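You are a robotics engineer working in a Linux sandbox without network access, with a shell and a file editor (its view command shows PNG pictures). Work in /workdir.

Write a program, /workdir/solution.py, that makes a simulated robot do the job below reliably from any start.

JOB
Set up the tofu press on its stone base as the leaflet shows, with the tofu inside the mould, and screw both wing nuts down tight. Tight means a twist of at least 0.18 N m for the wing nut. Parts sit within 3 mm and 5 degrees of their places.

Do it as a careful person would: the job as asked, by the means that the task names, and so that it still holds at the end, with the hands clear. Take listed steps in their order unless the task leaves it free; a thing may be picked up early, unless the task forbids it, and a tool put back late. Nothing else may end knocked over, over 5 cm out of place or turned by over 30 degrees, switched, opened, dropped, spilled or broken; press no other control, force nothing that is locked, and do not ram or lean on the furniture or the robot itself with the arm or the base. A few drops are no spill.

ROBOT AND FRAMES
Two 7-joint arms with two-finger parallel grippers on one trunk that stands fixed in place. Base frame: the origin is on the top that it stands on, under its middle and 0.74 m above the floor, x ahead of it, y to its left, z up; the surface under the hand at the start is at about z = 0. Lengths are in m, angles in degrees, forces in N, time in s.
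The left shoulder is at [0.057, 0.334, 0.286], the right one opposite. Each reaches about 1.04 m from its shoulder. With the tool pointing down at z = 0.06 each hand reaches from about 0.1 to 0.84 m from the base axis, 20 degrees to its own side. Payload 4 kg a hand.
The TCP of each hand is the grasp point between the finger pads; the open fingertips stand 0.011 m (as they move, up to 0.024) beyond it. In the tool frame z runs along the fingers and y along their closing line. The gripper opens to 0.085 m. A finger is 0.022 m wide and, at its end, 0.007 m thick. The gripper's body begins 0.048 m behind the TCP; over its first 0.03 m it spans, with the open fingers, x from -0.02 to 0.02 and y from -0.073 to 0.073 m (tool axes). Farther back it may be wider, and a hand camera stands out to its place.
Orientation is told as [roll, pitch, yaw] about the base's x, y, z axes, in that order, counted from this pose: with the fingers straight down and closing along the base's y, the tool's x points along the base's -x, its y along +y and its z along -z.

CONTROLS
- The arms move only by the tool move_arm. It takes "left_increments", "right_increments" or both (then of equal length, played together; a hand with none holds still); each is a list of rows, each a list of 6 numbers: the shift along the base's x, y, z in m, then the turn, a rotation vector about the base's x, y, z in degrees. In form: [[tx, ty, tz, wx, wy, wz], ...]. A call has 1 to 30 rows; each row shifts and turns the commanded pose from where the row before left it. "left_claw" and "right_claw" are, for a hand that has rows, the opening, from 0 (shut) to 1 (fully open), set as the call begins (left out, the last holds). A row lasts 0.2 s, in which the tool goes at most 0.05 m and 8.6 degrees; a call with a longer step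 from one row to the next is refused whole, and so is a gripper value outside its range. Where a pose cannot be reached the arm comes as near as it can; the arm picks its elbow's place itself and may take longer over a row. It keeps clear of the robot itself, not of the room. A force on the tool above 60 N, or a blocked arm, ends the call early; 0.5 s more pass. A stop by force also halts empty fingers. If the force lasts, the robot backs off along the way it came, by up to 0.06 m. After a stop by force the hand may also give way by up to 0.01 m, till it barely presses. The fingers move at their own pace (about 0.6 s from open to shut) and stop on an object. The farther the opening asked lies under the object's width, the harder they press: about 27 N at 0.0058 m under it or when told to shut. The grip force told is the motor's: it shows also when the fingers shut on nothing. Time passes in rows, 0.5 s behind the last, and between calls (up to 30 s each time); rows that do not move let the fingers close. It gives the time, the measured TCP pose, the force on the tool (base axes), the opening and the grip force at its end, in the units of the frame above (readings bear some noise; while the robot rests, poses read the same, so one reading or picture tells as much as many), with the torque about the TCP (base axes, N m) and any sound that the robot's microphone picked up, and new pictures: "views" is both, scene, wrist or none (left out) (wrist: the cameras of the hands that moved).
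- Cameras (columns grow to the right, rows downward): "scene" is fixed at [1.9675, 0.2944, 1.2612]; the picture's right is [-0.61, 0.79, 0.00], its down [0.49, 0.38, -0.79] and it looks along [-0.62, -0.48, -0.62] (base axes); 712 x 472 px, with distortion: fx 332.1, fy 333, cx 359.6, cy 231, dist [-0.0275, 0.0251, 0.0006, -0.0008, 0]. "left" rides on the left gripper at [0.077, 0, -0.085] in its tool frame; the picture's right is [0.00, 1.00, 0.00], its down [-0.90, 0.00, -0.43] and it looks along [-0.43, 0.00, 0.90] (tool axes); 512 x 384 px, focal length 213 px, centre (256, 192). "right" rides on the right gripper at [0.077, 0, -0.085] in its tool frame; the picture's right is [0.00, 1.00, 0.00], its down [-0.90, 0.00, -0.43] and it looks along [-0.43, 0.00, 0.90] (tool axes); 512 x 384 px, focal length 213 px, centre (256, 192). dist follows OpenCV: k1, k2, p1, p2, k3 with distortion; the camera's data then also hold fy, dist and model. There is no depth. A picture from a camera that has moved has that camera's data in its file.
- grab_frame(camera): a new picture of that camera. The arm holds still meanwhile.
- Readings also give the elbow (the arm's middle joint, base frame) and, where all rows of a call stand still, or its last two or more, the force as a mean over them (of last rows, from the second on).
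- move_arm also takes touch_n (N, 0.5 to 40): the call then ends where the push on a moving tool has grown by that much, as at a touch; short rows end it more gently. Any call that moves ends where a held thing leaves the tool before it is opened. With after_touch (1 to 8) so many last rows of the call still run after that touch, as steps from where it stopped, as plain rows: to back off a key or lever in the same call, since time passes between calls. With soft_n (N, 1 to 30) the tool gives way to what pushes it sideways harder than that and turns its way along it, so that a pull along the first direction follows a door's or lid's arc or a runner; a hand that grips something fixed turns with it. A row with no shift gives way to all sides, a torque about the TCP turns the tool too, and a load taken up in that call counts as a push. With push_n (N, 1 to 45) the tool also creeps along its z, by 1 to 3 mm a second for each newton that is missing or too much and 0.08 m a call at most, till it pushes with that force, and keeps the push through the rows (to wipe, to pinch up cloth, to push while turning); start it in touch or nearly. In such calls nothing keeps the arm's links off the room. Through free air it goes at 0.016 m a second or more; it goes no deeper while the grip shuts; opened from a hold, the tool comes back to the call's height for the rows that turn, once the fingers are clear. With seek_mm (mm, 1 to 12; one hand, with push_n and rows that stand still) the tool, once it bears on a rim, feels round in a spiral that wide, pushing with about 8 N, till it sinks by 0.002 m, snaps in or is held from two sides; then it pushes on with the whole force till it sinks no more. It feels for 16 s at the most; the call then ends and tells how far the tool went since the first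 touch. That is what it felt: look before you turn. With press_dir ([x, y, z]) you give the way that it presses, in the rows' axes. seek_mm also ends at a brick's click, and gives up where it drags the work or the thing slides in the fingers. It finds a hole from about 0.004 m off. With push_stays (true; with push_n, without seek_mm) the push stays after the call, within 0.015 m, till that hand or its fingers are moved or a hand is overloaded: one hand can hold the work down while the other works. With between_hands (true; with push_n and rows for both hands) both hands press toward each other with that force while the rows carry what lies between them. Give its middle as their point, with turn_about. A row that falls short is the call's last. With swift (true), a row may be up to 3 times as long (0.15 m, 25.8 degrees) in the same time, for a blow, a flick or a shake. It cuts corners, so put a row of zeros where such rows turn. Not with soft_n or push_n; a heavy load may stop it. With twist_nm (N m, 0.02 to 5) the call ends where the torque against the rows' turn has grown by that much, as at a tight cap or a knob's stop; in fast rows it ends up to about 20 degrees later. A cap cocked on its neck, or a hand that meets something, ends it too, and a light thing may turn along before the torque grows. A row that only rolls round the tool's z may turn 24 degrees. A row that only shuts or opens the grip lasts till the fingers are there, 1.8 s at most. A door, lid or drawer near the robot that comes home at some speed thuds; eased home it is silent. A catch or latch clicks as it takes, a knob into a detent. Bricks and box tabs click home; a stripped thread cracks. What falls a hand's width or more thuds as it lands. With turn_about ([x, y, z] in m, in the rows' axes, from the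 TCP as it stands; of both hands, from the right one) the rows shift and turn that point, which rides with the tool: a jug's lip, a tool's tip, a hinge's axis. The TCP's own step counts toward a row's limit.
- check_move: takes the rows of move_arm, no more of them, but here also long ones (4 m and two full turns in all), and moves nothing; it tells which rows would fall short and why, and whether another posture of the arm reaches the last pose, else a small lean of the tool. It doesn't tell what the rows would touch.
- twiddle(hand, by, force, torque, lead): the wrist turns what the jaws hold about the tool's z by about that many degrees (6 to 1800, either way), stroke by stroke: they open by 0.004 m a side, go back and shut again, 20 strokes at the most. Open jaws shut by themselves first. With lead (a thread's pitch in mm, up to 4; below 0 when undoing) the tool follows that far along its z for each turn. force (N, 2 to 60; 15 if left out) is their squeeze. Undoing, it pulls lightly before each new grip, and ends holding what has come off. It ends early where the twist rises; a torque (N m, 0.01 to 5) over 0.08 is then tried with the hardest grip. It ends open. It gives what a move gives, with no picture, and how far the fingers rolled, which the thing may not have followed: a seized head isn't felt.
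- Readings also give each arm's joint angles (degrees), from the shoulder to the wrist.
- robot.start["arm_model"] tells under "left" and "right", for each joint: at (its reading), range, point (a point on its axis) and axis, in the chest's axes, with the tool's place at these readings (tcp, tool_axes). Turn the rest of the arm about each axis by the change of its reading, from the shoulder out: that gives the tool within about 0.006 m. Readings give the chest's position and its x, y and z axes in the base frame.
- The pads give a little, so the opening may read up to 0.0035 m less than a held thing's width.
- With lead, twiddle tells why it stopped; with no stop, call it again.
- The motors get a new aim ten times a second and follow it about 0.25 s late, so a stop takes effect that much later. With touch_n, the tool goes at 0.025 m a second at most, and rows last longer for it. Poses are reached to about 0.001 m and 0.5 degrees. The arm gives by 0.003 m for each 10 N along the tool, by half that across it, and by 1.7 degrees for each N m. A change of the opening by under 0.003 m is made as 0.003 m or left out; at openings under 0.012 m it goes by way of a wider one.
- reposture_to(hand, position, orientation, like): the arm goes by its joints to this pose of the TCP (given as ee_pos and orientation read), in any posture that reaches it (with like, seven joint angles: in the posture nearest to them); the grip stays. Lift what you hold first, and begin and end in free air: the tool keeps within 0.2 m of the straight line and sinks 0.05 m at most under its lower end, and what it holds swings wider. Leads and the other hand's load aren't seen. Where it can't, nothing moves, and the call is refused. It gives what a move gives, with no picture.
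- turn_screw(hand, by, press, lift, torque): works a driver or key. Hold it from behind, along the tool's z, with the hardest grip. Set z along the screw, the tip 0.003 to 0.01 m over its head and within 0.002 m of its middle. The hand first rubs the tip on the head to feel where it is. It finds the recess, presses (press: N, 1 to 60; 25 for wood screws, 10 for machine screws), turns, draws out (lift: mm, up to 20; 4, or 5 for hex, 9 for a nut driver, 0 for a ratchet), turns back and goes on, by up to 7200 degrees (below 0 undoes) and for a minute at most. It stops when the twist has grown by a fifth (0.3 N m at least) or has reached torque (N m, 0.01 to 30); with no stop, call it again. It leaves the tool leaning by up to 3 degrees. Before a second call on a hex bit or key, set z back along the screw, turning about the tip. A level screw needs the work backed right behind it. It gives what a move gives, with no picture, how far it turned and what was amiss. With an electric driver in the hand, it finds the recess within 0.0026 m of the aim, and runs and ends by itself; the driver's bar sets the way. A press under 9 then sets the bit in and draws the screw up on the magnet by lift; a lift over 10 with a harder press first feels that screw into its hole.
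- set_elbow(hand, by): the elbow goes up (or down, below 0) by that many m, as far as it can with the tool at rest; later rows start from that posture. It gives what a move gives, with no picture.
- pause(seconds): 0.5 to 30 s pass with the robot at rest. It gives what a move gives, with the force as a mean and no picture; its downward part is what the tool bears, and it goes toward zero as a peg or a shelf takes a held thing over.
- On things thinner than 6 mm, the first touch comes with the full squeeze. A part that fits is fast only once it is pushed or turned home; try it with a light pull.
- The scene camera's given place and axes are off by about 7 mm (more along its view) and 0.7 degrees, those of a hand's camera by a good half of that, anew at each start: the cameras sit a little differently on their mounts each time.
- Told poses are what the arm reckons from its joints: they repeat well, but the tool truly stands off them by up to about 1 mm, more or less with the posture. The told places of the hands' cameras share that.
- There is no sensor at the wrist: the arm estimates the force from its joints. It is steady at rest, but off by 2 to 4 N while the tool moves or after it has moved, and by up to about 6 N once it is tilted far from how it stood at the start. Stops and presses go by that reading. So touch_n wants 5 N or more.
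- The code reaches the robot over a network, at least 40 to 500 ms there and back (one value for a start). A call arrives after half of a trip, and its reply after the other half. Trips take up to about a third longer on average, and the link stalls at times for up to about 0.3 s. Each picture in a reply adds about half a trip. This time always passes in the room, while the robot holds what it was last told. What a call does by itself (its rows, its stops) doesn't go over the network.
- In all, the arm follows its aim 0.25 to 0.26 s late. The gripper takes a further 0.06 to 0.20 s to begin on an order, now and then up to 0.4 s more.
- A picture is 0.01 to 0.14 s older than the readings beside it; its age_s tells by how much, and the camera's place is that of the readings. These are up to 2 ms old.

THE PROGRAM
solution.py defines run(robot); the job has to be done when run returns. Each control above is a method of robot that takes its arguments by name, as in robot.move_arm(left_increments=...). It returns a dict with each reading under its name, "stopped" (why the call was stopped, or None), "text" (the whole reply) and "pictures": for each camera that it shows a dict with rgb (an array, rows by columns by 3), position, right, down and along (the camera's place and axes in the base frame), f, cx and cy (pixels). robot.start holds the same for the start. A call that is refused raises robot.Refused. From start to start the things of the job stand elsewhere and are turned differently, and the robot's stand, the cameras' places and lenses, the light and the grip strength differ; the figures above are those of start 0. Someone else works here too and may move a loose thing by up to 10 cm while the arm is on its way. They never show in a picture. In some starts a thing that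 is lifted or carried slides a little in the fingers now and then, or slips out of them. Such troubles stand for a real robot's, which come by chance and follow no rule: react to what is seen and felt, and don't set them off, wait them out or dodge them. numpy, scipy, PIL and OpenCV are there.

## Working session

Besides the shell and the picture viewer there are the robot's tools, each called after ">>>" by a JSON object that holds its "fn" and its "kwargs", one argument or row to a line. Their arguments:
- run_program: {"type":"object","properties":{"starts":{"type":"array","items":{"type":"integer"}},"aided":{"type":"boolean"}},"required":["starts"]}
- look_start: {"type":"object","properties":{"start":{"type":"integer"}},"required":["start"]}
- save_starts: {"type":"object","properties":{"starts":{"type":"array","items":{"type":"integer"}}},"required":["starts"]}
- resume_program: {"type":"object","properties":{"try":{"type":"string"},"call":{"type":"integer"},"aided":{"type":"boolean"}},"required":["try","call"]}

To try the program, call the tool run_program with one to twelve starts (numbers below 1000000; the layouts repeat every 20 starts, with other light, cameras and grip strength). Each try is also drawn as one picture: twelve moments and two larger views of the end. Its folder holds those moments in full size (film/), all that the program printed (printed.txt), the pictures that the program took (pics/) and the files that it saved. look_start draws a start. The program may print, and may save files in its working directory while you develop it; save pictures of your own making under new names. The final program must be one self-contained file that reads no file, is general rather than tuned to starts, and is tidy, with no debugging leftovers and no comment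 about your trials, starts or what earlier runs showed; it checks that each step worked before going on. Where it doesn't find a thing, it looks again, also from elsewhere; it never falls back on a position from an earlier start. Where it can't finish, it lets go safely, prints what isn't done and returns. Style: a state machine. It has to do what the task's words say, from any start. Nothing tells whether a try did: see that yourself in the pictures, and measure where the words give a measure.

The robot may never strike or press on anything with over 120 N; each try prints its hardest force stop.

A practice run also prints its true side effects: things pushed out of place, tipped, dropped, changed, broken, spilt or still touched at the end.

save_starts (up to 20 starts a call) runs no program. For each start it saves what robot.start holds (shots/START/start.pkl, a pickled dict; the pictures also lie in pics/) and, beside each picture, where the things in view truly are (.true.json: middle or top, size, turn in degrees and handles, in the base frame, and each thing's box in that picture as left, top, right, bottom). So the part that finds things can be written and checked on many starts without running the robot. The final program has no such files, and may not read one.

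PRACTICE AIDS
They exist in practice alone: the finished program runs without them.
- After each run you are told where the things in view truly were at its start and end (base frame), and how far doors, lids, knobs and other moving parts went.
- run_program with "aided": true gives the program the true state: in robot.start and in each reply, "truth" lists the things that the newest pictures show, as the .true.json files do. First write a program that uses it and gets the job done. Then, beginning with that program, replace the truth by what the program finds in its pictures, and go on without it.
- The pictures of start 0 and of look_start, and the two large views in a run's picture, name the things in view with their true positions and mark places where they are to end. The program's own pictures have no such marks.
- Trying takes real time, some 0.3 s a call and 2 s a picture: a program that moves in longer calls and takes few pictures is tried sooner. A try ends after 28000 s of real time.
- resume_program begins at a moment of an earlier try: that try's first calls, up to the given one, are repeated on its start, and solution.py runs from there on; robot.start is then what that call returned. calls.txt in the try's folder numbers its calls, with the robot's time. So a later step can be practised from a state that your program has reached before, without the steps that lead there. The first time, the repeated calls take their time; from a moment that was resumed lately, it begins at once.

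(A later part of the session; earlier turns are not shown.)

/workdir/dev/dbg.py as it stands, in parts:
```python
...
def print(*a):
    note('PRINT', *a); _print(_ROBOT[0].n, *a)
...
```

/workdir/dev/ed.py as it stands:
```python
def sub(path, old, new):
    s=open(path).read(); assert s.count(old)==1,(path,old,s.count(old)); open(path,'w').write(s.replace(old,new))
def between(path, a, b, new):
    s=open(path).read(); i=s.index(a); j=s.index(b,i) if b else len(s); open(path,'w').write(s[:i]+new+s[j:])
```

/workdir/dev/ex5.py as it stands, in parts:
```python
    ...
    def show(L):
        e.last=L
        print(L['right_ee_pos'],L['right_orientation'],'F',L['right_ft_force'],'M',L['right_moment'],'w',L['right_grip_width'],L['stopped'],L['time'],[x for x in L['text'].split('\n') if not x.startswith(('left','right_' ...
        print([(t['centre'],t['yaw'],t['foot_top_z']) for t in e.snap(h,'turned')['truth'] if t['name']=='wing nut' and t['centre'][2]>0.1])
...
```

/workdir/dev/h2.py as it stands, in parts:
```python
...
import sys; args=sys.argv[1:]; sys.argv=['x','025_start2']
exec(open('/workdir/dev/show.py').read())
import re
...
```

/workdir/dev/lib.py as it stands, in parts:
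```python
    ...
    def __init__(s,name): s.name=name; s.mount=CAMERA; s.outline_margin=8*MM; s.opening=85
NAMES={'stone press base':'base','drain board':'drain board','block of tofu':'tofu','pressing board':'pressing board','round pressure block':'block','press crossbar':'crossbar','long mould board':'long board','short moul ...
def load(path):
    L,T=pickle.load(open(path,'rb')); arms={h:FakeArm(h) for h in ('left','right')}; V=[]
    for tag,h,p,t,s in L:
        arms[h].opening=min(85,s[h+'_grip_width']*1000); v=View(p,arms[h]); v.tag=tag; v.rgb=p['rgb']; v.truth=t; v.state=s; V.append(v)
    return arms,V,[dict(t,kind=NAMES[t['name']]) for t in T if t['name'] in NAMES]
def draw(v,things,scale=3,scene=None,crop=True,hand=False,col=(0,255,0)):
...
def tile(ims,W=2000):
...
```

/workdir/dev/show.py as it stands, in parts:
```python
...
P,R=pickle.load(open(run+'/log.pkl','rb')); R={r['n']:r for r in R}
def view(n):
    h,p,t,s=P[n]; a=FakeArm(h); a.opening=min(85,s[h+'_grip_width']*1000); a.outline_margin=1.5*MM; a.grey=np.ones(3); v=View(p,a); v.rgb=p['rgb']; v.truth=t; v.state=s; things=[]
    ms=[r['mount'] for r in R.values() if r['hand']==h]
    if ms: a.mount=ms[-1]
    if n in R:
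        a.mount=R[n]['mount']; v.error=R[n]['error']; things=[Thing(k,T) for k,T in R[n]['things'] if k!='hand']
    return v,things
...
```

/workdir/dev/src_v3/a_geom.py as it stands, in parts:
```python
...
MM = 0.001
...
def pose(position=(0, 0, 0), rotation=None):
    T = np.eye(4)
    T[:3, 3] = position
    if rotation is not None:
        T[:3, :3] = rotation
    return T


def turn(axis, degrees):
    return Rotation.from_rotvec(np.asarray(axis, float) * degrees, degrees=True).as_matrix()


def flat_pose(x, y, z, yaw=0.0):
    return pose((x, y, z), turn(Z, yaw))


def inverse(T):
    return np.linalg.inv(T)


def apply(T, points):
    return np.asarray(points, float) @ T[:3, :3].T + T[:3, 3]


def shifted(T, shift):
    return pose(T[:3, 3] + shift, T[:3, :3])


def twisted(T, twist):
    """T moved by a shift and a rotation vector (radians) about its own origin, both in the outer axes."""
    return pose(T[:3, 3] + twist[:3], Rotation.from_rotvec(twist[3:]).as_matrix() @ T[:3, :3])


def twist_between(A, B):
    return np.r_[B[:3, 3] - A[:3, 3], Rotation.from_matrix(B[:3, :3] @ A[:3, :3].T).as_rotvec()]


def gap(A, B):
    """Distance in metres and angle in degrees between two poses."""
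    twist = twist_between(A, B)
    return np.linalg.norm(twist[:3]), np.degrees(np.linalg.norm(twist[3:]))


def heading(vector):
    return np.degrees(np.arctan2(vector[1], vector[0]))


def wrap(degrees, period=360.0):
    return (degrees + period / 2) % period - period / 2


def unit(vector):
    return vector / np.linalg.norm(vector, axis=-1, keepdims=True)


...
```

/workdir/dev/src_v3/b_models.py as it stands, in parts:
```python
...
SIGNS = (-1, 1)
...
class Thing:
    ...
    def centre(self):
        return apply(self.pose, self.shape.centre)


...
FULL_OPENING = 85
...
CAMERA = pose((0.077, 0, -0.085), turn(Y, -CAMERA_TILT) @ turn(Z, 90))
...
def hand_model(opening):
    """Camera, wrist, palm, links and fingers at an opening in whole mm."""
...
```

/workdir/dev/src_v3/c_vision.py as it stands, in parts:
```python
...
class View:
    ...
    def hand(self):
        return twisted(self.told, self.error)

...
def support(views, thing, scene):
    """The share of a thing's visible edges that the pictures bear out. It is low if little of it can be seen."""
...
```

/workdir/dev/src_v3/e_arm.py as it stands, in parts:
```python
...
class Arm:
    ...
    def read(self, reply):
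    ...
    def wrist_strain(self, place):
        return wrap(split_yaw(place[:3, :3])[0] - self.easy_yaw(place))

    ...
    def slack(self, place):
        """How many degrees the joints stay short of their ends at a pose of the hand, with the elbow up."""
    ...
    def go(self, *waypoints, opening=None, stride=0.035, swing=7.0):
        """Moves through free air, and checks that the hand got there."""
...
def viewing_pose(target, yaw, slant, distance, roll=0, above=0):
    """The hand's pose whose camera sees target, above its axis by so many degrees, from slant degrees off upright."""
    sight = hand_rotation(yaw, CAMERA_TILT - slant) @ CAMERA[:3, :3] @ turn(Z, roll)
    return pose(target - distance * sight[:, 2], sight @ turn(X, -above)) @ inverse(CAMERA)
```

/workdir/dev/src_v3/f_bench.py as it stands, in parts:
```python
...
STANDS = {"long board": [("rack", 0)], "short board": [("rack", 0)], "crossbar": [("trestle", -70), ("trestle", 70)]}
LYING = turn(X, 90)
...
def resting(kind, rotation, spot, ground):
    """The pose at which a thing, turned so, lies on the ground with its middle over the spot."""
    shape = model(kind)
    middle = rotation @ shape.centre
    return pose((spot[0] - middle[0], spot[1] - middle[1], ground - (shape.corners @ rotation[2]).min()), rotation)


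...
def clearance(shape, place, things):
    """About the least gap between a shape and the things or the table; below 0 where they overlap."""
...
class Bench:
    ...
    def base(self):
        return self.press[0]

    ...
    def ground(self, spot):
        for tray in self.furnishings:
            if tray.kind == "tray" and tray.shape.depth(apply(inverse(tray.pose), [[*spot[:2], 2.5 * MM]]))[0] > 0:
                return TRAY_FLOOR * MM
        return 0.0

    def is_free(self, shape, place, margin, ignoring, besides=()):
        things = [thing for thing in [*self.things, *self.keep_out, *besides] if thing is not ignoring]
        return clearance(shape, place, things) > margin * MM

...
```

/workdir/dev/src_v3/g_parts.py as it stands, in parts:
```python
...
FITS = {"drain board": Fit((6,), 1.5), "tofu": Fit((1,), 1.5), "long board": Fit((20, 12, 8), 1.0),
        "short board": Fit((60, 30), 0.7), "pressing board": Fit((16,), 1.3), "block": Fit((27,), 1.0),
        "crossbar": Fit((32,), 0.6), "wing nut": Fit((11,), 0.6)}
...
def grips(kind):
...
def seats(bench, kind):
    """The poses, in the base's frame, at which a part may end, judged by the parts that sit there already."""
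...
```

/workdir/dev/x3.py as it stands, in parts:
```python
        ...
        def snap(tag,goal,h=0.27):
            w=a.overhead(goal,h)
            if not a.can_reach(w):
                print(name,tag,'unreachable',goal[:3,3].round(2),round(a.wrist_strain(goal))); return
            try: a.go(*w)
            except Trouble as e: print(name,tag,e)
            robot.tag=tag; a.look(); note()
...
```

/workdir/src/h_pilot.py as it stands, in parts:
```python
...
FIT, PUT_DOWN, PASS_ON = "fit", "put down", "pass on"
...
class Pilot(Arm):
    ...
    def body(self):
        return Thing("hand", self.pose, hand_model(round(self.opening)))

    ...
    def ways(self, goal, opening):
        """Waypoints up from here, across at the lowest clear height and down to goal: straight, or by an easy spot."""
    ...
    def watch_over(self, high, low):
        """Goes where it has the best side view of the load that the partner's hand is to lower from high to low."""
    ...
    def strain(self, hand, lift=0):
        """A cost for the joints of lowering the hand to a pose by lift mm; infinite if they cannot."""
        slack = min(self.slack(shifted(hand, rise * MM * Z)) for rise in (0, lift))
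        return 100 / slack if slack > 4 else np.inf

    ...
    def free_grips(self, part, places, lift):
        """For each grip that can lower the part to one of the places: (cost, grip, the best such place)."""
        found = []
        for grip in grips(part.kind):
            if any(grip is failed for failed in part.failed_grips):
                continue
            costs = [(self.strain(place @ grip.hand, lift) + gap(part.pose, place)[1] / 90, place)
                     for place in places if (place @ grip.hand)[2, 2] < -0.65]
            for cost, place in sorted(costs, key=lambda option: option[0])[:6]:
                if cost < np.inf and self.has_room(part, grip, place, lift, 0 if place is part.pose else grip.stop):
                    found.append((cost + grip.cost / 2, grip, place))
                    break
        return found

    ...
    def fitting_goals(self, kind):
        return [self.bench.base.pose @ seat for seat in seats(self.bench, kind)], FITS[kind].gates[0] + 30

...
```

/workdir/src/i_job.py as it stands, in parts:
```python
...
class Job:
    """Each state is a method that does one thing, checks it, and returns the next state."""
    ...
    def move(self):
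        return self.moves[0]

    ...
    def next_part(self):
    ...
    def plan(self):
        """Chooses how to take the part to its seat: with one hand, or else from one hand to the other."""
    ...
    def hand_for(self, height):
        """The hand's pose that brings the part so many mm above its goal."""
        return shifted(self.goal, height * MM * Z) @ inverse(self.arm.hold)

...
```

View /workdir/v/s.png

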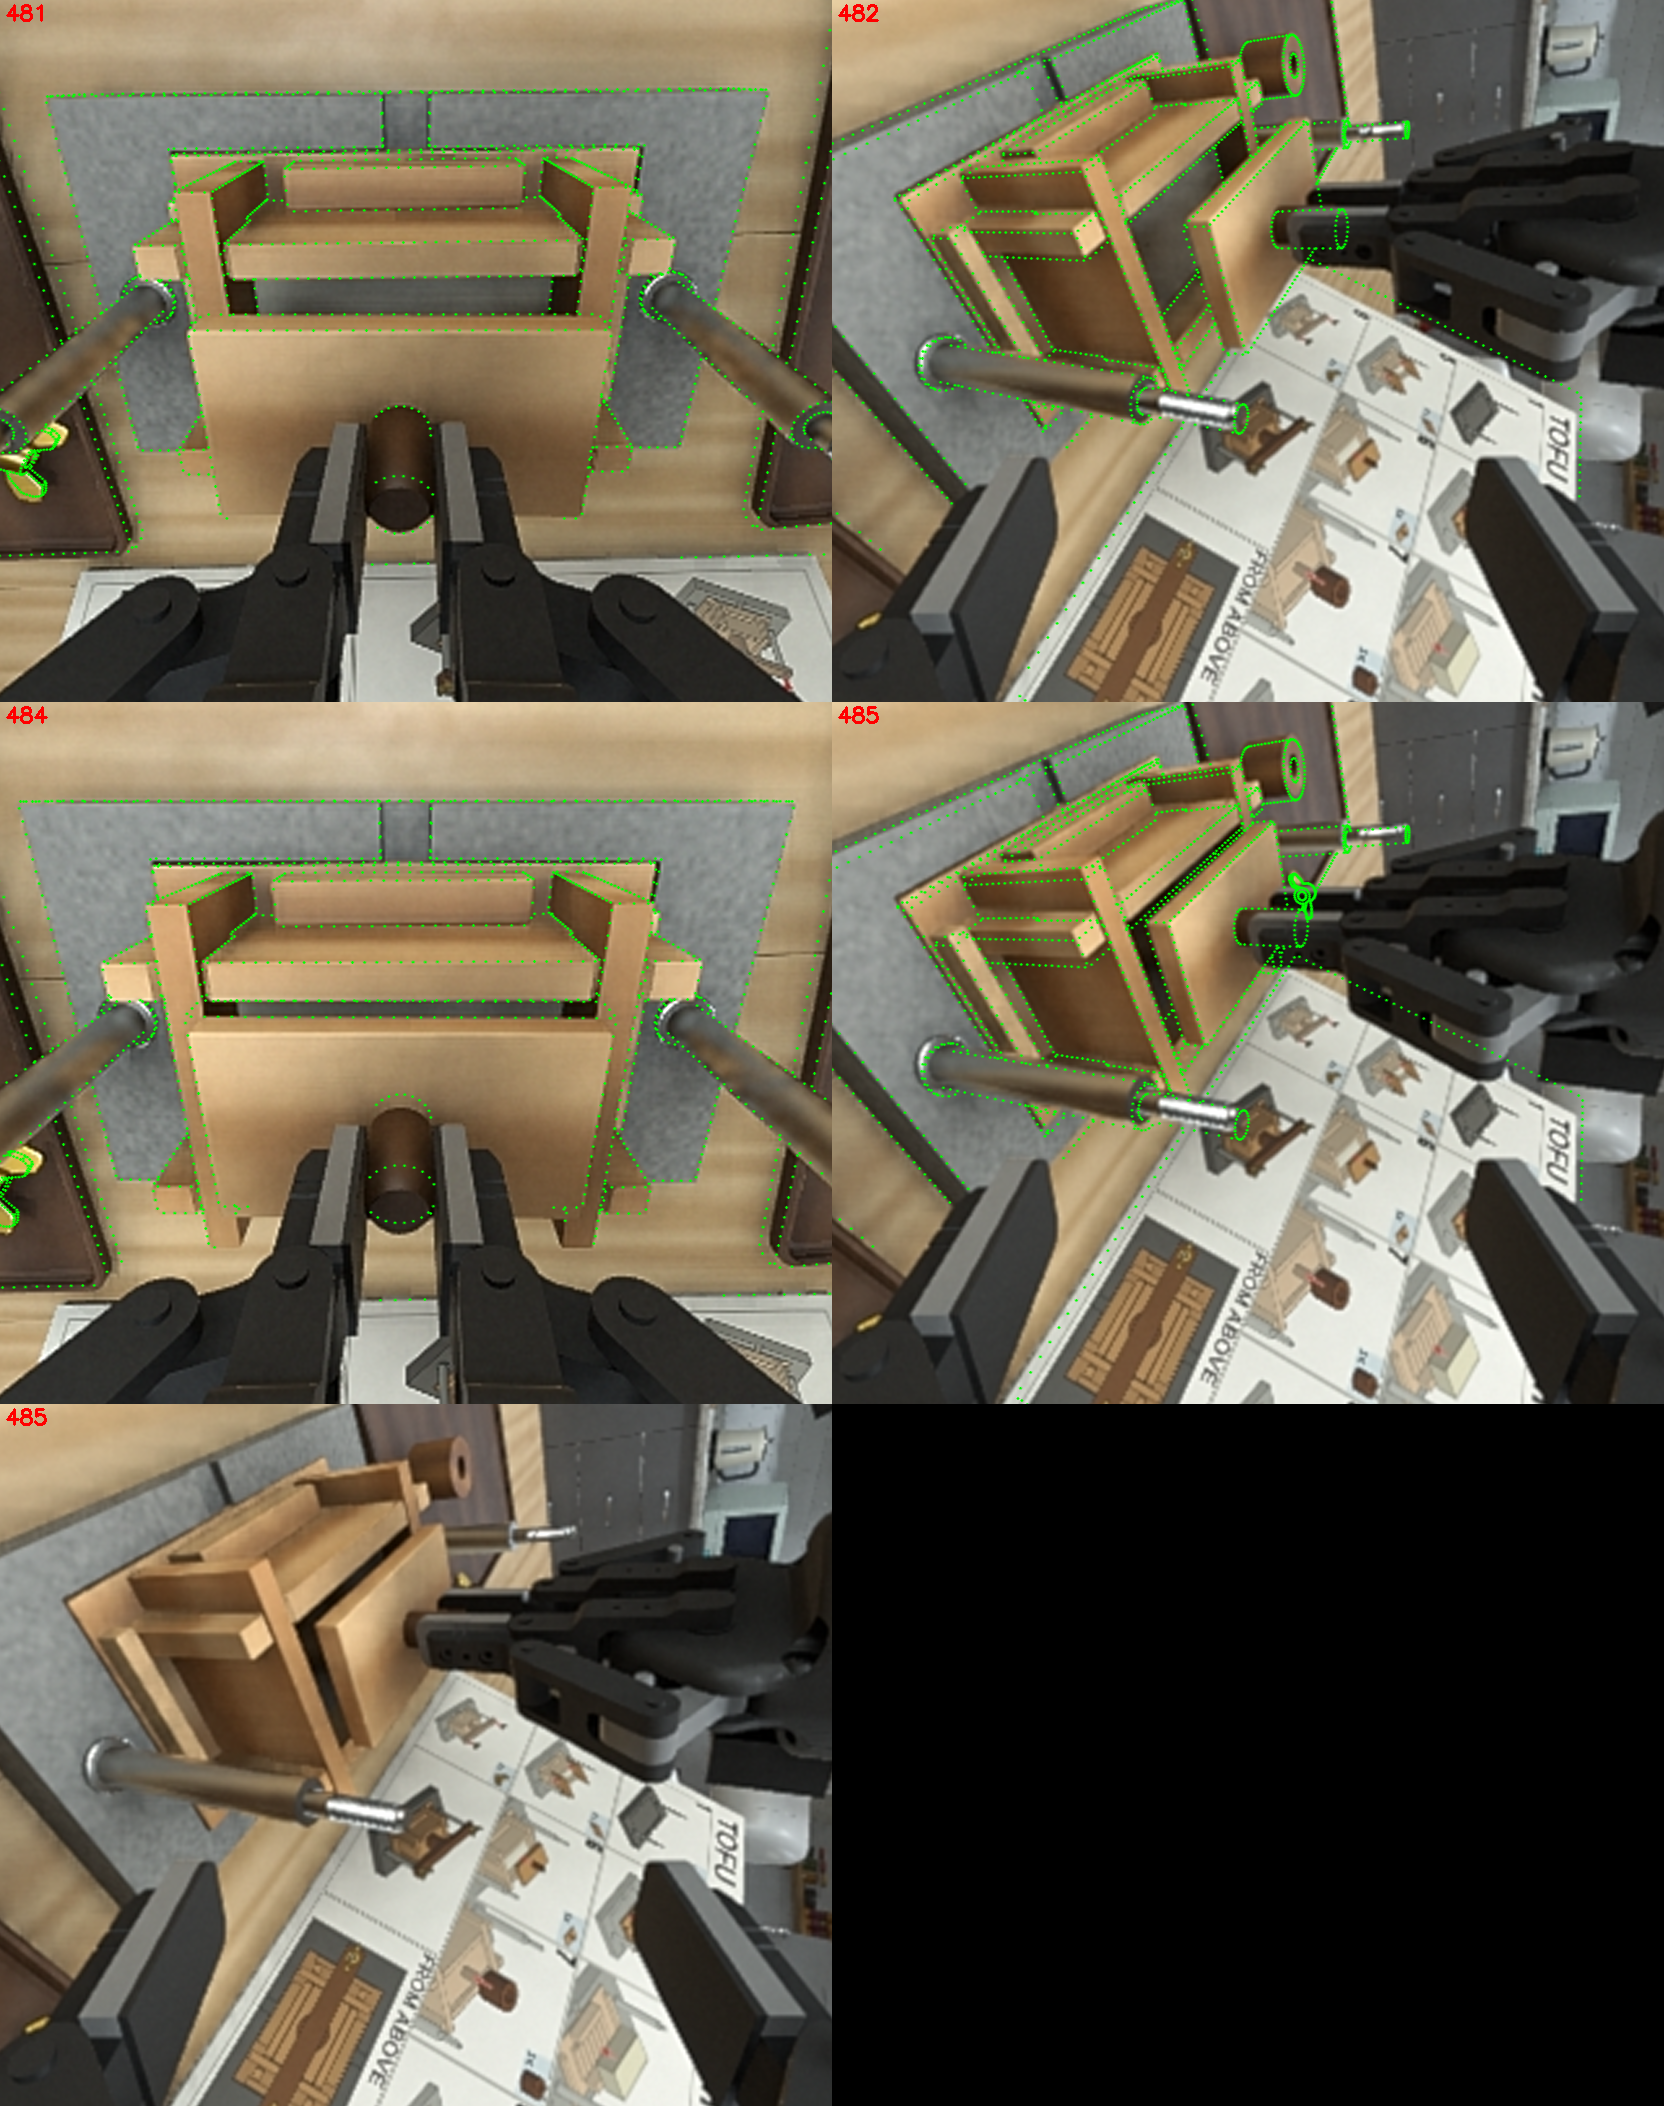

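```bash
cd /workdir && cat dev/lib.py | head -20; cat > /tmp/a.py <<'EOF'
import sys; sys.argv=['x','030_start6']
exec(open('/workdir/dev/show.py').read())
ims=[]
for n in (482,485):
    v,things=view(n); print(n,(v.error*[1000,1000,1000,57,57,57]).round(2))
    press=[t for t in things if np.linalg.norm(t.pose[:2,3]-things[[t.kind for t in things].index('base')].pose[:2,3])<0.07 and t.kind!='pressing board']
    print([(t.kind,round(support([v],t,things),2)) for t in press])
    ims.append(draw(v,press,scale=4,crop=False)[240:1000,440:1300])
    v.error=np.zeros(6); print([(t.kind,round(support([v],t,things),2)) for t in press])
    ims.append(draw(v,press,scale=4,crop=False)[240:1000,440:1300])
cv2.imwrite('/workdir/v/s.png',tile(ims[:2],1800))
# all side errors
for n,r in R.items():
    if n-1 in R and R[n-1]['hand']!=r['hand'] and (n-4 not in R or R[n-4]['hand']==r['hand'] or n-3 not in R): print(n,r['hand'],(r['error']*[1000,1000,1000,57,57,57]).round(1), np.int32(r['told'][:3,3]*1000), r['told'][:3,2].round(1), r['told'][:3,0].round(1))
EOF
python /tmp/a.py | head -24
```

```text
import glob,pickle,time,sys
exec(''.join(open(f).read() for f in sorted(glob.glob('/workdir/src/*.py'))))
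np.set_printoptions(precision=2,suppress=True,linewidth=170)
class FakeArm:
    def __init__(s,name): s.name=name; s.mount=CAMERA; s.outline_margin=8*MM; s.opening=85
NAMES={'stone press base':'base','drain board':'drain board','block of tofu':'tofu','pressing board':'pressing board','round pressure block':'block','press crossbar':'crossbar','long mould board':'long board','short mould board':'short board','wing nut':'wing nut','mould board tray':'tray','tofu tray':'tray','tofu press leaflet':'leaflet'}
def load(path):
    L,T=pickle.load(open(path,'rb')); arms={h:FakeArm(h) for h in ('left','right')}; V=[]
    for tag,h,p,t,s in L:
        arms[h].opening=min(85,s[h+'_grip_width']*1000); v=View(p,arms[h]); v.tag=tag; v.rgb=p['rgb']; v.truth=t; v.state=s; V.append(v)
    return arms,V,[dict(t,kind=NAMES[t['name']]) for t in T if t['name'] in NAMES]
def draw(v,things,scale=3,scene=None,crop=True,hand=False,col=(0,255,0)):
    im=cv2.resize(np.ascontiguousarray(v.rgb[:,:,::-1]),None,fx=scale,fy=scale,interpolation=cv2.INTER_CUBIC); A=[]
    for t in things:
        i=v.visible_edges(t,scene or things)
        if len(i): A.append(v.project(apply(t.pose,t.shape.points[i]))[0])
    if hand:
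        sh=Shape(v.hand_shape.solids[2:],spacing=2); A.append(v.project(apply(v.hand,sh.points[v.facing_edges(sh,v.hand)]))[0].clip(-5,600))
    if not A: return im
    p=(np.vstack(A)+.5)*scale-.5
482 [-1.41 -0.46  0.65  0.15 -0.04  0.05]
[('base', np.float64(0.48)), ('drain board', np.float64(0.34)), ('tofu', np.float64(0.09)), ('long board', np.float64(0.07)), ('long board', np.float64(0.16)), ('short board', np.float64(0.52)), ('short board', np.float64(0.35))]
[('base', np.float64(0.36)), ('drain board', np.float64(0.19)), ('tofu', np.float64(0.06)), ('long board', np.float64(0.06)), ('long board', np.float64(0.08)), ('short board', np.float64(0.52)), ('short board', np.float64(0.33))]
485 [-0.24 -0.87  0.64  0.17 -0.24  0.05]
[('base', np.float64(0.41)), ('drain board', np.float64(0.23)), ('tofu', np.float64(0.0)), ('long board', np.float64(0.06)), ('long board', np.float64(0.08)), ('short board', np.float64(0.62)), ('short board', np.float64(0.21))]
[('base', np.float64(0.31)), ('drain board', np.float64(0.15)), ('tofu', np.float64(0.01)), ('long board', np.float64(0.06)), ('long board', np.float64(0.07)), ('short board', np.float64(0.45)), ('short board', np.float64(0.28))]
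77 left [-0.6 -1.3  0.1  0.2  0.4 -0.3] [496 123 190] [-0.1 -0.7 -0.7] [ 0.1  0.7 -0.8]
134 left [-0.5 -1.1  0.7  0.1  0.  -0.2] [507 153 159] [-0.2 -0.9 -0.5] [ 0.9 -0.3  0.1]
182 right [ 1.4  0.7  0.5 -0.   0.   0.1] [ 472 -202  177] [-0.2  0.9 -0.5] [0.9 0.3 0.1]
250 right [ 0.8  1.8 -0.1  0.1  0.  -0.1] [ 530 -174  224] [-0.1  0.7 -0.7] [ 0.1 -0.7 -0.7]
328 right [ 0.6  0.   0.6  0.   0.1 -0.1] [488 -71 215] [-0.1  0.7 -0.7] [ 0.1 -0.7 -0.8]
406 right [ 0.6  1.7  0.3 -0.1 -0.  -0.1] [ 485 -184  214] [-0.1  0.7 -0.7] [ 0.1 -0.6 -0.8]
482 left [-1.4 -0.5  0.6  0.2 -0.   0.1] [487 116 177] [-0.2 -0.9 -0.5] [ 0.9 -0.3  0.1]
528 left [-1.7 -0.9  1.   0.2 -0.5  0.2] [485 116 176] [-0.2 -0.9 -0.5] [ 0.9 -0.3  0.1]
580 left [-1.5 -0.8  1.   0.2 -0.4  0.2] [485 115 177] [-0.2 -0.9 -0.5] [ 0.9 -0.3  0.1]
626 left [-1.6 -1.   0.7  0.2 -0.4  0.1] [485 116 177] [-0.2 -0.9 -0.5] [ 0.9 -0.3  0.1]
675 left [-2.5 -1.1  0.7  0.2 -0.7  0.1] [485 117 178] [-0.2 -0.9 -0.5] [ 0.9 -0.3  0.1]
739 left [-2.1 -1.   0.8  0.2 -0.6  0.2] [485 115 176] [-0.2 -0.9 -0.5] [ 0.9 -0.3  0.1]
797 left [-2.6 -0.8  0.7  0.2 -0.7  0.2] [485 115 177] [-0.2 -0.9 -0.5] [ 0.9 -0.3  0.1]
843 left [-2.9 -0.7  0.7  0.2 -0.7  0.2] [484 115 176] [-0.2 -0.9 -0.5] [ 0.9 -0.3  0.1]
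```

View /workdir/v/s.png

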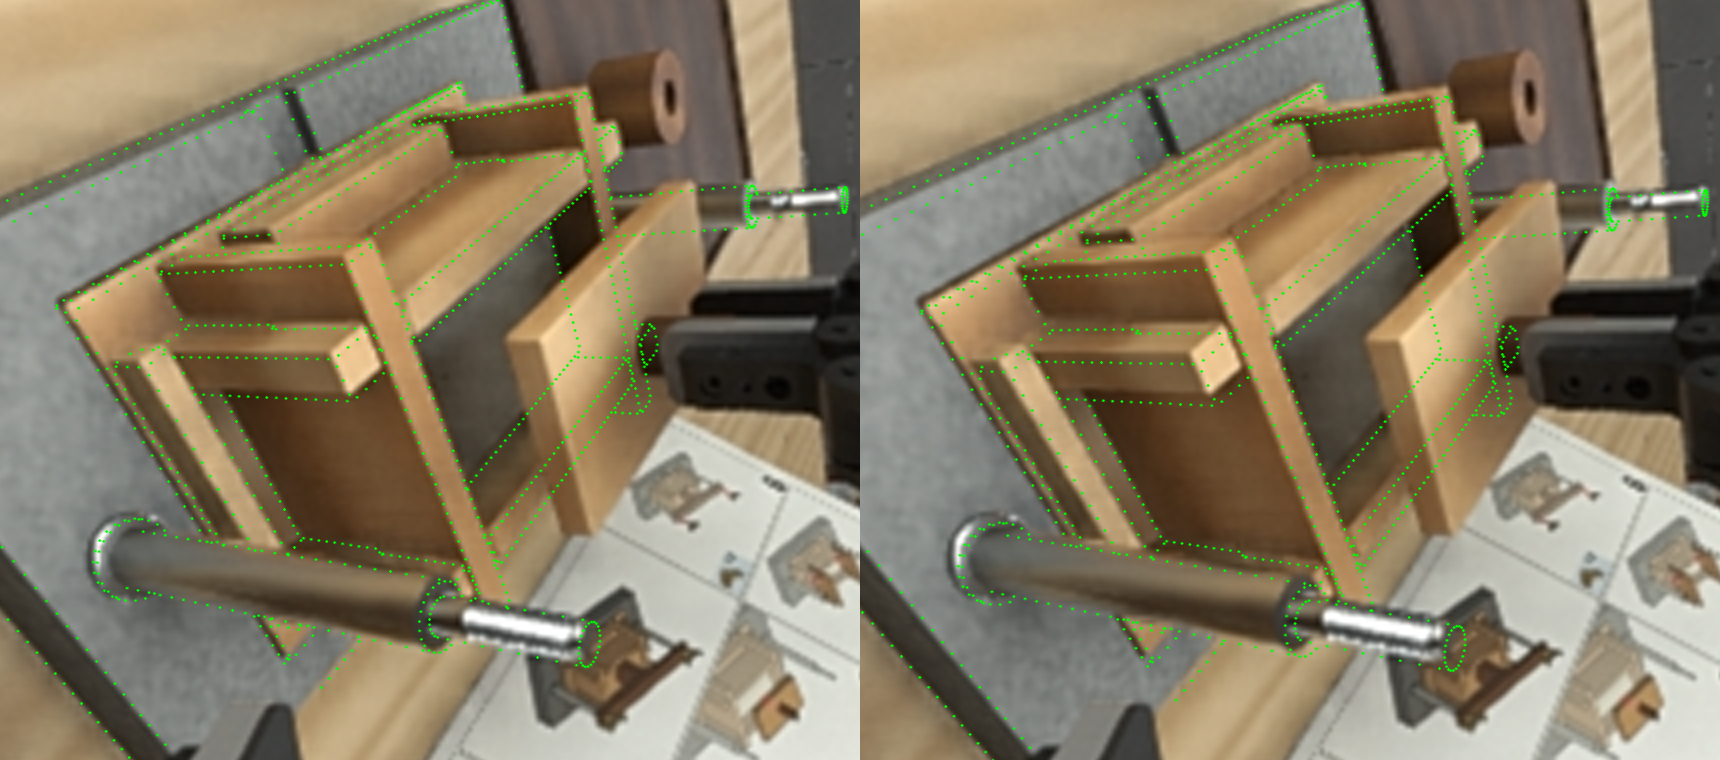

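```bash
cd /workdir && cat > /tmp/a.py <<'EOF'
import sys; sys.argv=['x','030_start6']
exec(open('/workdir/dev/show.py').read())
for n,r in R.items():
    if n in (20,21,22,76,77,133,134,181,182,405,406,452,455,458,459,481,482,484,485,503,507):
        b=[T for k,T in r['things'] if k=='base'][0]
        print(n,r['hand'],(b[:3,3]*1000).round(1),round(heading(b[:3,0]),1),[(k[:5],((inverse(b)@T)[:3,3]*1000).round(1).tolist()) for k,T in r['things'] if k in('long board','drain board') and np.linalg.norm(T[:2,3]-b[:2,3])<.07])
print([ (t['name'],t['centre']) for t in P[482][2] if 'base' in t['name'] or 'long' in t['name'] or 'drain' in t['name']])
for h in ('left','right'): print(h,(twist_between(CAMERA,[r['mount'] for r in R.values() if r['hand']==h][-1])*[1000,1000,1000,57,57,57]).round(2))
v,things=view(482); v.error=np.zeros(6)
b=[t for t in things if t.kind=='base'][0]
press=[b]+[t for t in things if np.linalg.norm(t.pose[:2,3]-b.pose[:2,3])<0.07 and t.kind not in('pressing board','base')]
for dx in range(-6,7,1):
    v.error=np.r_[dx*MM,-0.5*MM,0.5*MM,0,0,0]; print(dx,np.array([support([v],t,things) for t in press]))
EOF
python /tmp/a.py; grep -a " cal " runs/030_start6/notes.txt
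```

```text
76 right [467.1 -25.1  -0.5] 88.3 [('drain', [0.7, -3.3, 51.7])]
77 left [467.1 -25.1  -0.5] 88.3 [('drain', [0.7, -3.3, 51.7])]
133 right [466.7 -25.3  -0.2] 88.2 [('drain', [0.2, 0.3, 21.9])]
134 left [466.7 -25.3  -0.2] 88.2 [('drain', [0.2, 0.3, 21.9])]
181 left [469.3 -25.5  -0.3] 88.2 [('long ', [0.1, 36.7, 74.3]), ('drain', [0.2, 0.3, 21.9])]
182 right [469.3 -25.5  -0.3] 88.2 [('long ', [0.1, 36.7, 74.3]), ('drain', [0.2, 0.3, 21.9])]
405 left [469.1 -24.6  -1. ] 88.2 [('drain', [0.2, 0.3, 21.9]), ('long ', [1.0, 34.2, 29.9]), ('long ', [0.8, -34.3, 29.9])]
406 right [469.1 -24.6  -1. ] 88.2 [('drain', [0.2, 0.3, 21.9]), ('long ', [1.0, 34.2, 29.9]), ('long ', [0.8, -34.3, 29.9])]
459 left [469.7 -24.5  -1. ] 88.1 [('drain', [0.2, 0.3, 21.9]), ('long ', [1.0, 34.2, 29.9]), ('long ', [0.8, -34.3, 29.9])]
481 right [467.7 -24.6  -0.4] 88.2 [('drain', [0.2, 0.3, 21.9]), ('long ', [1.0, 34.2, 29.9]), ('long ', [0.8, -34.3, 29.9])]
482 left [467.7 -24.6  -0.4] 88.2 [('drain', [0.2, 0.3, 21.9]), ('long ', [1.0, 34.2, 29.9]), ('long ', [0.8, -34.3, 29.9])]
484 right [467.6 -24.9  -0.4] 88.2 [('drain', [0.2, 0.3, 21.9]), ('long ', [1.0, 34.2, 29.9]), ('long ', [0.8, -34.3, 29.9])]
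485 left [467.6 -24.9  -0.4] 88.2 [('drain', [0.2, 0.3, 21.9]), ('long ', [1.0, 34.2, 29.9]), ('long ', [0.8, -34.3, 29.9])]
507 right [466.8 -24.9  -0.2] 88.2 [('drain', [0.2, 0.3, 21.9]), ('long ', [1.0, 34.2, 29.9]), ('long ', [0.8, -34.3, 29.9])]
[('stone press base', [0.468, -0.024, 0.076]), ('drain board', [0.468, -0.024, 0.036]), ('long mould board', [0.502, -0.025, 0.06]), ('long mould board', [0.434, -0.022, 0.06])]
left [-0.12 -5.67  5.73 -0.19 -0.17  0.08]
right [0.99 1.2  3.71 0.16 0.12 0.21]
-6 [0.4  0.25 0.07 0.03 0.13 0.57 0.31]
-5 [0.36 0.27 0.13 0.09 0.11 0.47 0.28]
-4 [0.37 0.36 0.14 0.24 0.31 0.58 0.37]
-3 [0.65 0.46 0.12 0.24 0.76 0.76 0.5 ]
-2 [0.61 0.3  0.1  0.17 0.54 0.53 0.43]
-1 [0.44 0.34 0.08 0.05 0.13 0.46 0.35]
0 [0.36 0.24 0.07 0.04 0.07 0.54 0.34]
1 [0.41 0.24 0.06 0.08 0.09 0.62 0.19]
2 [0.4  0.27 0.06 0.08 0.11 0.53 0.2 ]
3 [0.3  0.25 0.07 0.09 0.12 0.45 0.22]
4 [0.28 0.22 0.1  0.07 0.12 0.44 0.2 ]
5 [0.27 0.23 0.09 0.08 0.11 0.49 0.2 ]
6 [0.26 0.24 0.08 0.09 0.2  0.57 0.22]
  26 cal [(0.74), (0.82), (0.82), (0.81), (0.8)] [0.99 1.2  3.71 2.86 2.16 3.75]
  52 cal [(0.75), (0.79), (0.73), (0.78), (0.79)] [-0.12 -5.67  5.73 -3.38 -2.91  1.34]
```

```bash
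cd /workdir && cat > dev/off.py <<'EOF'
# offline harness: job=snapshot(run, call) with a kinematic fake robot (no vision)
exec(open('/workdir/dev/lib.py').read())
import builtins
QUIET=[0]
def note(*a):
    if not QUIET[0]: print(*a)
def record(*a): pass
class Fake:
    class Refused(Exception): pass
    def __init__(s): s.start=pickle.load(open('/workdir/shots/0/start.pkl','rb'))
    def check_move(s,**k): return {'text':''}
def fake_go(self,*w,opening=None,**k):
    self.pose=w[-1]; self.wrist_roll=-self.side*self.wrist_strain(self.pose)
    if opening is not None: self.opening=opening
Arm.go=fake_go
def snapshot(run,call=None):
    run=sorted(glob.glob(f'/workdir/runs/{run}'))[-1]; S=pickle.load(open(run+'/snap.pkl','rb'))
    if call is None: return S
    n=max(k for k in S if k<=call); return restore(S[n])
def restore(s):
    j=Job(Fake()); j.todo=list(s['todo']); j.arm=j.arms[s['arm']]; j.uncalibrated=[]
    for k,L in s['bench'].items(): setattr(j.bench,k,[Thing(*t) for t in L])
    for a in j.arms: a.go(a.parking,opening=85); a.is_tangled=False
    return j
def choose(j):
    j.next_part(); QUIET[0]+=1; j.plan(); QUIET[0]-=1
    return j.moves
def hover(j):
    m=j.moves[-1]; j.moves=[m]; j.arm=m.arm; a=m.arm; a.load=j.part; a.hold=inverse(m.grip.hand); a.opening=m.grip.width
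    a.go(j.hand_for(FITS[j.part.kind].gates[0]+24)); j.part.pose=a.pose@a.hold; a.partner.go(a.partner.parking,opening=85); return a
EOF
cat > /tmp/a.py <<'EOF'
exec(open('/workdir/dev/off.py').read())
for r in ('030_start0','030_start1'):
    j=snapshot(r,296); j.next_part(); part=j.part; a=j.arm
    goals,lift=j.arm.fitting_goals(part.kind)
    print('pick',[(round(c,1),g.cost) for c,g,_ in a.free_grips(part,[part.pose],45)][:14])
    print('seat',[(round(c,1),g.cost,np.int32(p[:2,3]*1000).tolist()) for c,g,p in a.free_grips(part,goals,lift)][:14])
    for g in grips(part.kind)[:12:2]:
        for p in goals[:2]:
            h=p@g.hand
            print(g.cost,h[:3,2],h[:3,0],[(t.kind[:5],round(clearance(hand_model(g.opening),h,[t])*1000,1)) for t in j.bench.things+j.bench.keep_out if t is not part and clearance(hand_model(g.opening),h,[t])<3*MM])
    break
EOF
python /tmp/a.py
```

```text
pick [(np.float64(3.0), 0), (np.float64(3.0), 0), (np.float64(4.1), 1), (np.float64(4.2), 1), (np.float64(3.4), 2), (np.float64(3.4), 2), (np.float64(3.6), 3), (np.float64(3.7), 3), (np.float64(6.3), 4), (np.float64(6.4), 4), (np.float64(4.5), 5), (np.float64(4.5), 5), (np.float64(8.9), np.float64(12.875)), (np.float64(9.3), np.float64(12.875))]
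seat [(np.float64(5.4), 4, [521, 41]), (np.float64(6.8), 4, [521, 41]), (np.float64(4.8), 5, [417, 78]), (np.float64(5.1), 5, [417, 78])]
0 [ 0.03  0.08 -1.  ] [0.33 0.94 0.09] [('base', np.float64(-7.3)), ('tofu', np.float64(2.8))]
0 [-0.03 -0.08 -1.  ] [-0.33 -0.94  0.09] [('base', np.float64(-7.5)), ('tofu', np.float64(2.9))]
1 [ 0.07  0.2  -0.98] [0.33 0.92 0.21] [('base', np.float64(-2.8)), ('tofu', np.float64(2.8))]
1 [-0.07 -0.2  -0.98] [-0.33 -0.92  0.21] [('base', np.float64(-2.8)), ('tofu', np.float64(2.9))]
2 [-0.03 -0.08 -1.  ] [ 0.33  0.94 -0.09] [('base', np.float64(-7.5)), ('tofu', np.float64(2.9))]
2 [ 0.03  0.08 -1.  ] [-0.33 -0.94 -0.09] [('base', np.float64(-7.3)), ('tofu', np.float64(2.8))]
3 [-0.07 -0.2  -0.98] [ 0.33  0.92 -0.21] [('base', np.float64(-2.8)), ('tofu', np.float64(2.9))]
3 [ 0.07  0.2  -0.98] [-0.33 -0.92 -0.21] [('base', np.float64(-2.8)), ('tofu', np.float64(2.8))]
4 [ 0.1   0.29 -0.95] [0.32 0.9  0.31] [('base', np.float64(2.4)), ('tofu', np.float64(2.8))]
4 [-0.11 -0.29 -0.95] [-0.32 -0.9   0.31] [('base', np.float64(2.4)), ('tofu', np.float64(2.8))]
5 [-0.11 -0.29 -0.95] [ 0.32  0.9  -0.31] [('base', np.float64(2.4)), ('tofu', np.float64(2.8))]
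5 [ 0.1   0.29 -0.95] [-0.32 -0.9  -0.31] [('base', np.float64(2.4)), ('tofu', np.float64(2.8))]
```

```bash
cd /workdir && cat > /tmp/a.py <<'EOF'
exec(open('/workdir/dev/off.py').read())
for r,n in (('030_start0',296),('030_start1',290),('030_start4',296),('030_start5',385)):
    j=snapshot(r,n); m=choose(j); a=hover(j); self=a.partner; high=a.pose; low=j.hand_for(0); part=j.part
    print(r,part.kind,high[:3,3],high[:3,2],high[:3,0])
    hands = [Thing("hand", place, a.body.shape) for place in (high, twisted(high, twist_between(high, low) / 2), low)]
    target=apply(hands[1].pose@a.hold,part.shape.centre); L=[]
    for yaw, slant, roll, distance in product(range(0, 360, 20), (48, 62), (0, 90, -90, 180), (0.2, 0.25, 0.3)):
        place = viewing_pose(target, yaw, slant, distance, roll, 12)
        w = [apply(hand, -self.HAND * Z) for hand in (place, high)]
        sl=min(self.slack(place), self.slack(shifted(place, 0.1 * Z)))
        free=all(self.bench.is_free(hand_model(FULL_OPENING), shifted(place, rise * Z), 24, part, hands) for rise in (0, 0.05, 0.1, 0.15)) if sl>20 else None
        if sl>20 and free: L.append((yaw,slant,roll,distance,round((w[0][1]-w[1][1])*self.side,2),round(np.linalg.norm(w[0]-w[1]),2),int(sl),len(list(self.ways(place,85))), round(abs(unit(apply(place, CAMERA[:3, 3]) - target) @ high[:3, 1]),2)))
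    print(len(L),[tuple(map(float,l)) for l in L if l[4]>0.08][:12])
EOF
python /tmp/a.py
```

```text
030_start0 short board [0.42 0.07 0.19] [ 0.1   0.29 -0.95] [-0.32 -0.9  -0.31]
1 []
030_start1 short board [0.45 0.02 0.19] [ 0.08  0.3  -0.95] [-0.23 -0.92 -0.31]
1 []
030_start4 short board [ 0.46 -0.02  0.19] [ 0.06  0.3  -0.95] [-0.2  -0.93 -0.31]
5 []
030_start5 short board [ 0.46 -0.01  0.19] [-0.08  0.3  -0.95] [ 0.24 -0.92 -0.31]
3 []
```

```bash
cd /workdir && ls shots | tr '\n' ' '; cat > dev/all.py <<'EOF'
# offline: plans every part of every layout from the true poses, and looks for a watcher's place
exec(open('/workdir/dev/off.py').read())
import json
from multiprocessing import Pool
def layout(s):
    T=json.load(open(f'/workdir/shots/{s}/pics/000_scene.true.json'))['things']
    j=Job(Fake()); b=j.bench; j.uncalibrated=[]
    for a in j.arms: a.go(a.parking,opening=85); a.is_tangled=False
    for t in T:
        k=NAMES.get(t['name']); c=np.array(t['centre'])
        if k=='base': b.press.insert(0,Thing(k,flat_pose(*c[:2],0,t['yaw'])))
        if k in('tray','leaflet'): b.furnishings.append(Thing(k,flat_pose(*c[:2],0,t['yaw'])))
        if k in STANDS: b.keep_out+=[Thing(st,flat_pose(*c[:2],.005,t['yaw'])@pose(x*MM*X)) for st,x in STANDS[k]]
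    for t in T:
        k=NAMES.get(t['name']); c=np.array(t['centre'])
        if k in FITS:
            rest=LYING@turn(Z,18) if k=='wing nut' and t['tilt'] else np.eye(3)
            b.loose.append(Thing(k,resting(k,turn(Z,t['yaw'])@rest,c,b.ground(c)+(0.008 if k=='crossbar' else 0))))
    for side in SIGNS:
        edge=max([0.2]+[t.centre[1]*side+0.075 for t in b.loose]+[t.centre[1]*side+0.16 for t in b.furnishings])
        b.keep_out+=[Thing("surroundings", pose((0.4, (edge + 0.2) * side, 0)))]
    return j
def test(s):
    j=layout(s); out=[]; log=[]
    globals()['note']=lambda *a: log.append(a)
    while j.todo:
        k=j.todo[0]
        if not any(p.kind==k for p in j.bench.loose): out.append(k[:4]+':missing'); j.bench.loose.append(Thing(k,resting(k,np.eye(3),(0.42,-0.2),0.005)))
        j.next_part(); j.moves=[]; j.plan()
        if not j.moves or j.moves[-1].purpose!=FIT:
            out.append(k[:4]+':NOPLAN'); seat=seats(j.bench,k)[0]
        else:
            names=''.join(m.arm.name[0] for m in j.moves); a=hover(j); log.clear(); seat=j.move.goal
            try: a.partner.watch_over(a.pose,j.hand_for(0))
            except Trouble: pass
            sp=[l for l in log if l[0]=='spot']
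            out.append('%s:%s%d/%s'%(k[:2],names,j.move.grip.cost,'%.1f'%sp[0][-1] if sp else 'NONE'))
            a.load=None
        for a in j.arms: a.go(a.parking,opening=85)
        j.part.pose=j.bench.base.pose@seat; j.bench.loose.remove(j.part); j.bench.press.append(j.part); j.todo.pop(0); j.part=None
    return '%2d %4d '%(s,wrap(heading(j.bench.base.pose[:3,0]),180))+' '.join(out)
if __name__=='__main__':
    cv2.setNumThreads(1)
    with Pool(4) as p: print('\n'.join(p.map(test,[int(a) for a in sys.argv[1:]] or range(20),1)))
EOF
cat > /tmp/e1.py <<'EOF'
exec(open('dev/ed.py').read())
H='src/h_pilot.py'
sub(H,'''            costs = [(self.strain(place @ grip.hand, lift) + gap(part.pose, place)[1] / 90, place)
                     for place in places if (place @ grip.hand)[2, 2] < -0.65]
''','''            hands = [(place @ grip.hand, place) for place in places if (place @ grip.hand)[2, 2] < -0.65]
            costs = [(self.strain(hand, lift) + gap(part.pose, place)[1] / 90
                      + 20 * max(hand[1, 2] * self.side, 0) * (place is not part.pose), place) for hand, place in hands]
''')
EOF
python /tmp/e1.py; nproc; time OMP_NUM_THREADS=1 OPENBLAS_NUM_THREADS=1 python dev/all.py
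```

```text
0 1 10 11 12 13 14 15 16 17 18 19 2 3 4 5 6 7 8 9 2
 0  -20 dr:r0/5.2 to:r0/3.1 lo:l0/2.9 lo:l0/3.7 sh:l5/4.2 sh:l5/3.3 pr:r0/2.0 bl:r0/2.2 cr:l0/3.7 wi:lr0/2.0 wing:NOPLAN
 1  -14 dr:r0/5.3 to:r0/3.1 lo:l0/3.1 lo:l0/3.9 sh:l5/3.6 sh:l5/3.2 pr:r0/2.1 bl:r2/3.0 cr:l0/3.4 wi:lr0/1.4 wing:NOPLAN
 2   -9 dr:r0/5.2 to:r0/3.1 lo:l0/3.1 lo:l0/3.9 sh:l5/3.8 sh:l5/3.0 pr:r4/3.4 bl:r0/2.2 cr:l0/3.6 wing:NOPLAN wing:NOPLAN
 3  -84 dr:r0/1.2 to:r0/1.6 lo:l0/1.1 lo:l0/1.6 sh:l4/3.8 sh:l4/3.7 pr:r0/1.8 bl:r0/2.5 cr:l0/3.6 wi:lr0/2.8 wi:rl0/2.5
 4  -12 dr:r0/5.4 to:r0/3.1 lo:l0/3.1 lo:l0/3.9 sh:l4/1.6 sh:l5/3.5 pr:r0/2.0 bl:r0/2.2 cr:l0/3.5 wing:NOPLAN wi:lr0/2.8
 5   14 dr:r0/5.3 to:r0/3.7 lo:l0/3.4 lo:l0/4.1 sh:l4/1.4 sh:l4/2.1 pr:r2/2.5 bl:r0/2.4 cr:l0/3.8 wi:rl0/2.9 wi:rl0/2.6
 6   88 dr:r0/NONE to:r0/1.6 lo:l0/1.1 lo:l0/0.9 sh:l4/3.5 sh:l4/3.5 pr:r0/2.0 bl:r0/2.3 cr:l8/0.8 wi:rl0/2.2 wing:NOPLAN
 7  -36 dr:r0/5.3 to:r0/3.1 lo:l0/3.2 lo:l0/2.8 sh:l5/4.1 sh:l5/3.3 pr:r0/1.9 bl:r0/2.3 cr:l0/3.1 wing:NOPLAN wing:NOPLAN
 8    4 dr:r0/5.2 to:r0/3.3 lo:l0/3.3 lo:l0/4.1 sh:l4/1.8 sh:l4/1.8 pr:r0/2.1 bl:r0/2.3 cr:l0/3.8 wi:lr0/1.3 wi:lr0/2.3
 9  -62 dr:r0/3.2 to:r0/2.0 lo:l0/2.3 lo:l0/2.4 sh:l5/4.3 sh:l5/4.5 pr:r0/2.3 bl:r0/2.2 cr:l0/3.2 wi:lr0/2.6 wi:lr0/1.4
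10    2 dr:r0/5.2 to:r0/3.4 lo:l0/3.3 lo:l0/4.1 sh:l4/1.9 sh:l4/1.9 pr:r0/2.1 bl:r0/1.8 cr:l8/3.9 wi:lr0/1.8 wi:rl0/1.8
11   35 dr:r0/3.9 to:r0/2.4 lo:l0/3.3 lo:l2/4.1 sh:l4/2.1 sh:l4/3.0 pr:r0/2.1 bl:r0/2.3 cr:l1/3.8 wing:NOPLAN wing:NOPLAN
12   38 dr:r0/2.6 to:r0/3.5 lo:l0/3.3 lo:l0/3.1 sh:l4/2.9 sh:l4/3.3 pr:r0/2.2 bl:r0/2.3 cr:l1/3.3 wi:lr0/2.1 wi:rl0/2.3
13  -12 dr:r0/5.2 to:r0/3.1 lo:l0/3.1 lo:l0/3.9 sh:l5/3.5 sh:l5/3.1 pr:r0/2.1 bl:r0/2.0 cr:l0/3.5 wi:lr0/2.2 wi:rl0/2.8
14  -25 dr:r0/5.3 to:r0/3.1 lo:l0/3.2 lo:l0/4.0 sh:l4/2.9 sh:l4/2.2 pr:r2/3.1 bl:r0/2.4 cr:l0/3.5 wi:lr0/1.8 wing:NOPLAN
15   30 dr:r0/5.0 to:r0/3.1 lo:l0/3.4 lo:l0/4.2 sh:l4/2.0 sh:l4/3.1 pr:r0/2.3 bl:r0/2.3 cr:l1/3.8 wing:NOPLAN wi:rl0/1.6
16   24 dr:r0/5.1 to:r0/3.2 lo:l0/3.3 lo:l0/4.1 sh:l4/1.8 sh:l4/3.2 pr:r0/2.1 bl:r0/2.3 cr:l8/3.9 wi:lr0/2.8 wing:NOPLAN
17   56 dr:r0/NONE to:r0/2.4 lo:l0/2.7 lo:l0/2.5 sh:l4/3.7 sh:l4/3.8 pr:r0/2.1 bl:r0/2.3 cr:l1/2.5 wing:NOPLAN wi:l0/2.4
18   -8 dr:r0/5.2 to:r0/3.7 lo:l0/3.1 lo:l0/3.9 sh:l5/3.4 sh:l5/2.8 pr:r0/2.1 bl:r2/3.1 cr:l0/3.6 wing:NOPLAN wi:rl0/2.7
19  -61 dr:r0/3.2 to:r0/2.4 lo:l0/2.3 lo:l0/2.4 sh:l5/4.3 sh:l5/4.5 pr:r4/2.8 bl:r0/2.2 cr:l0/3.2 wi:lr0/2.5 wi:rl0/2.5
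real	1m31.951s
user	3m1.579s
sys	0m0.077s
```

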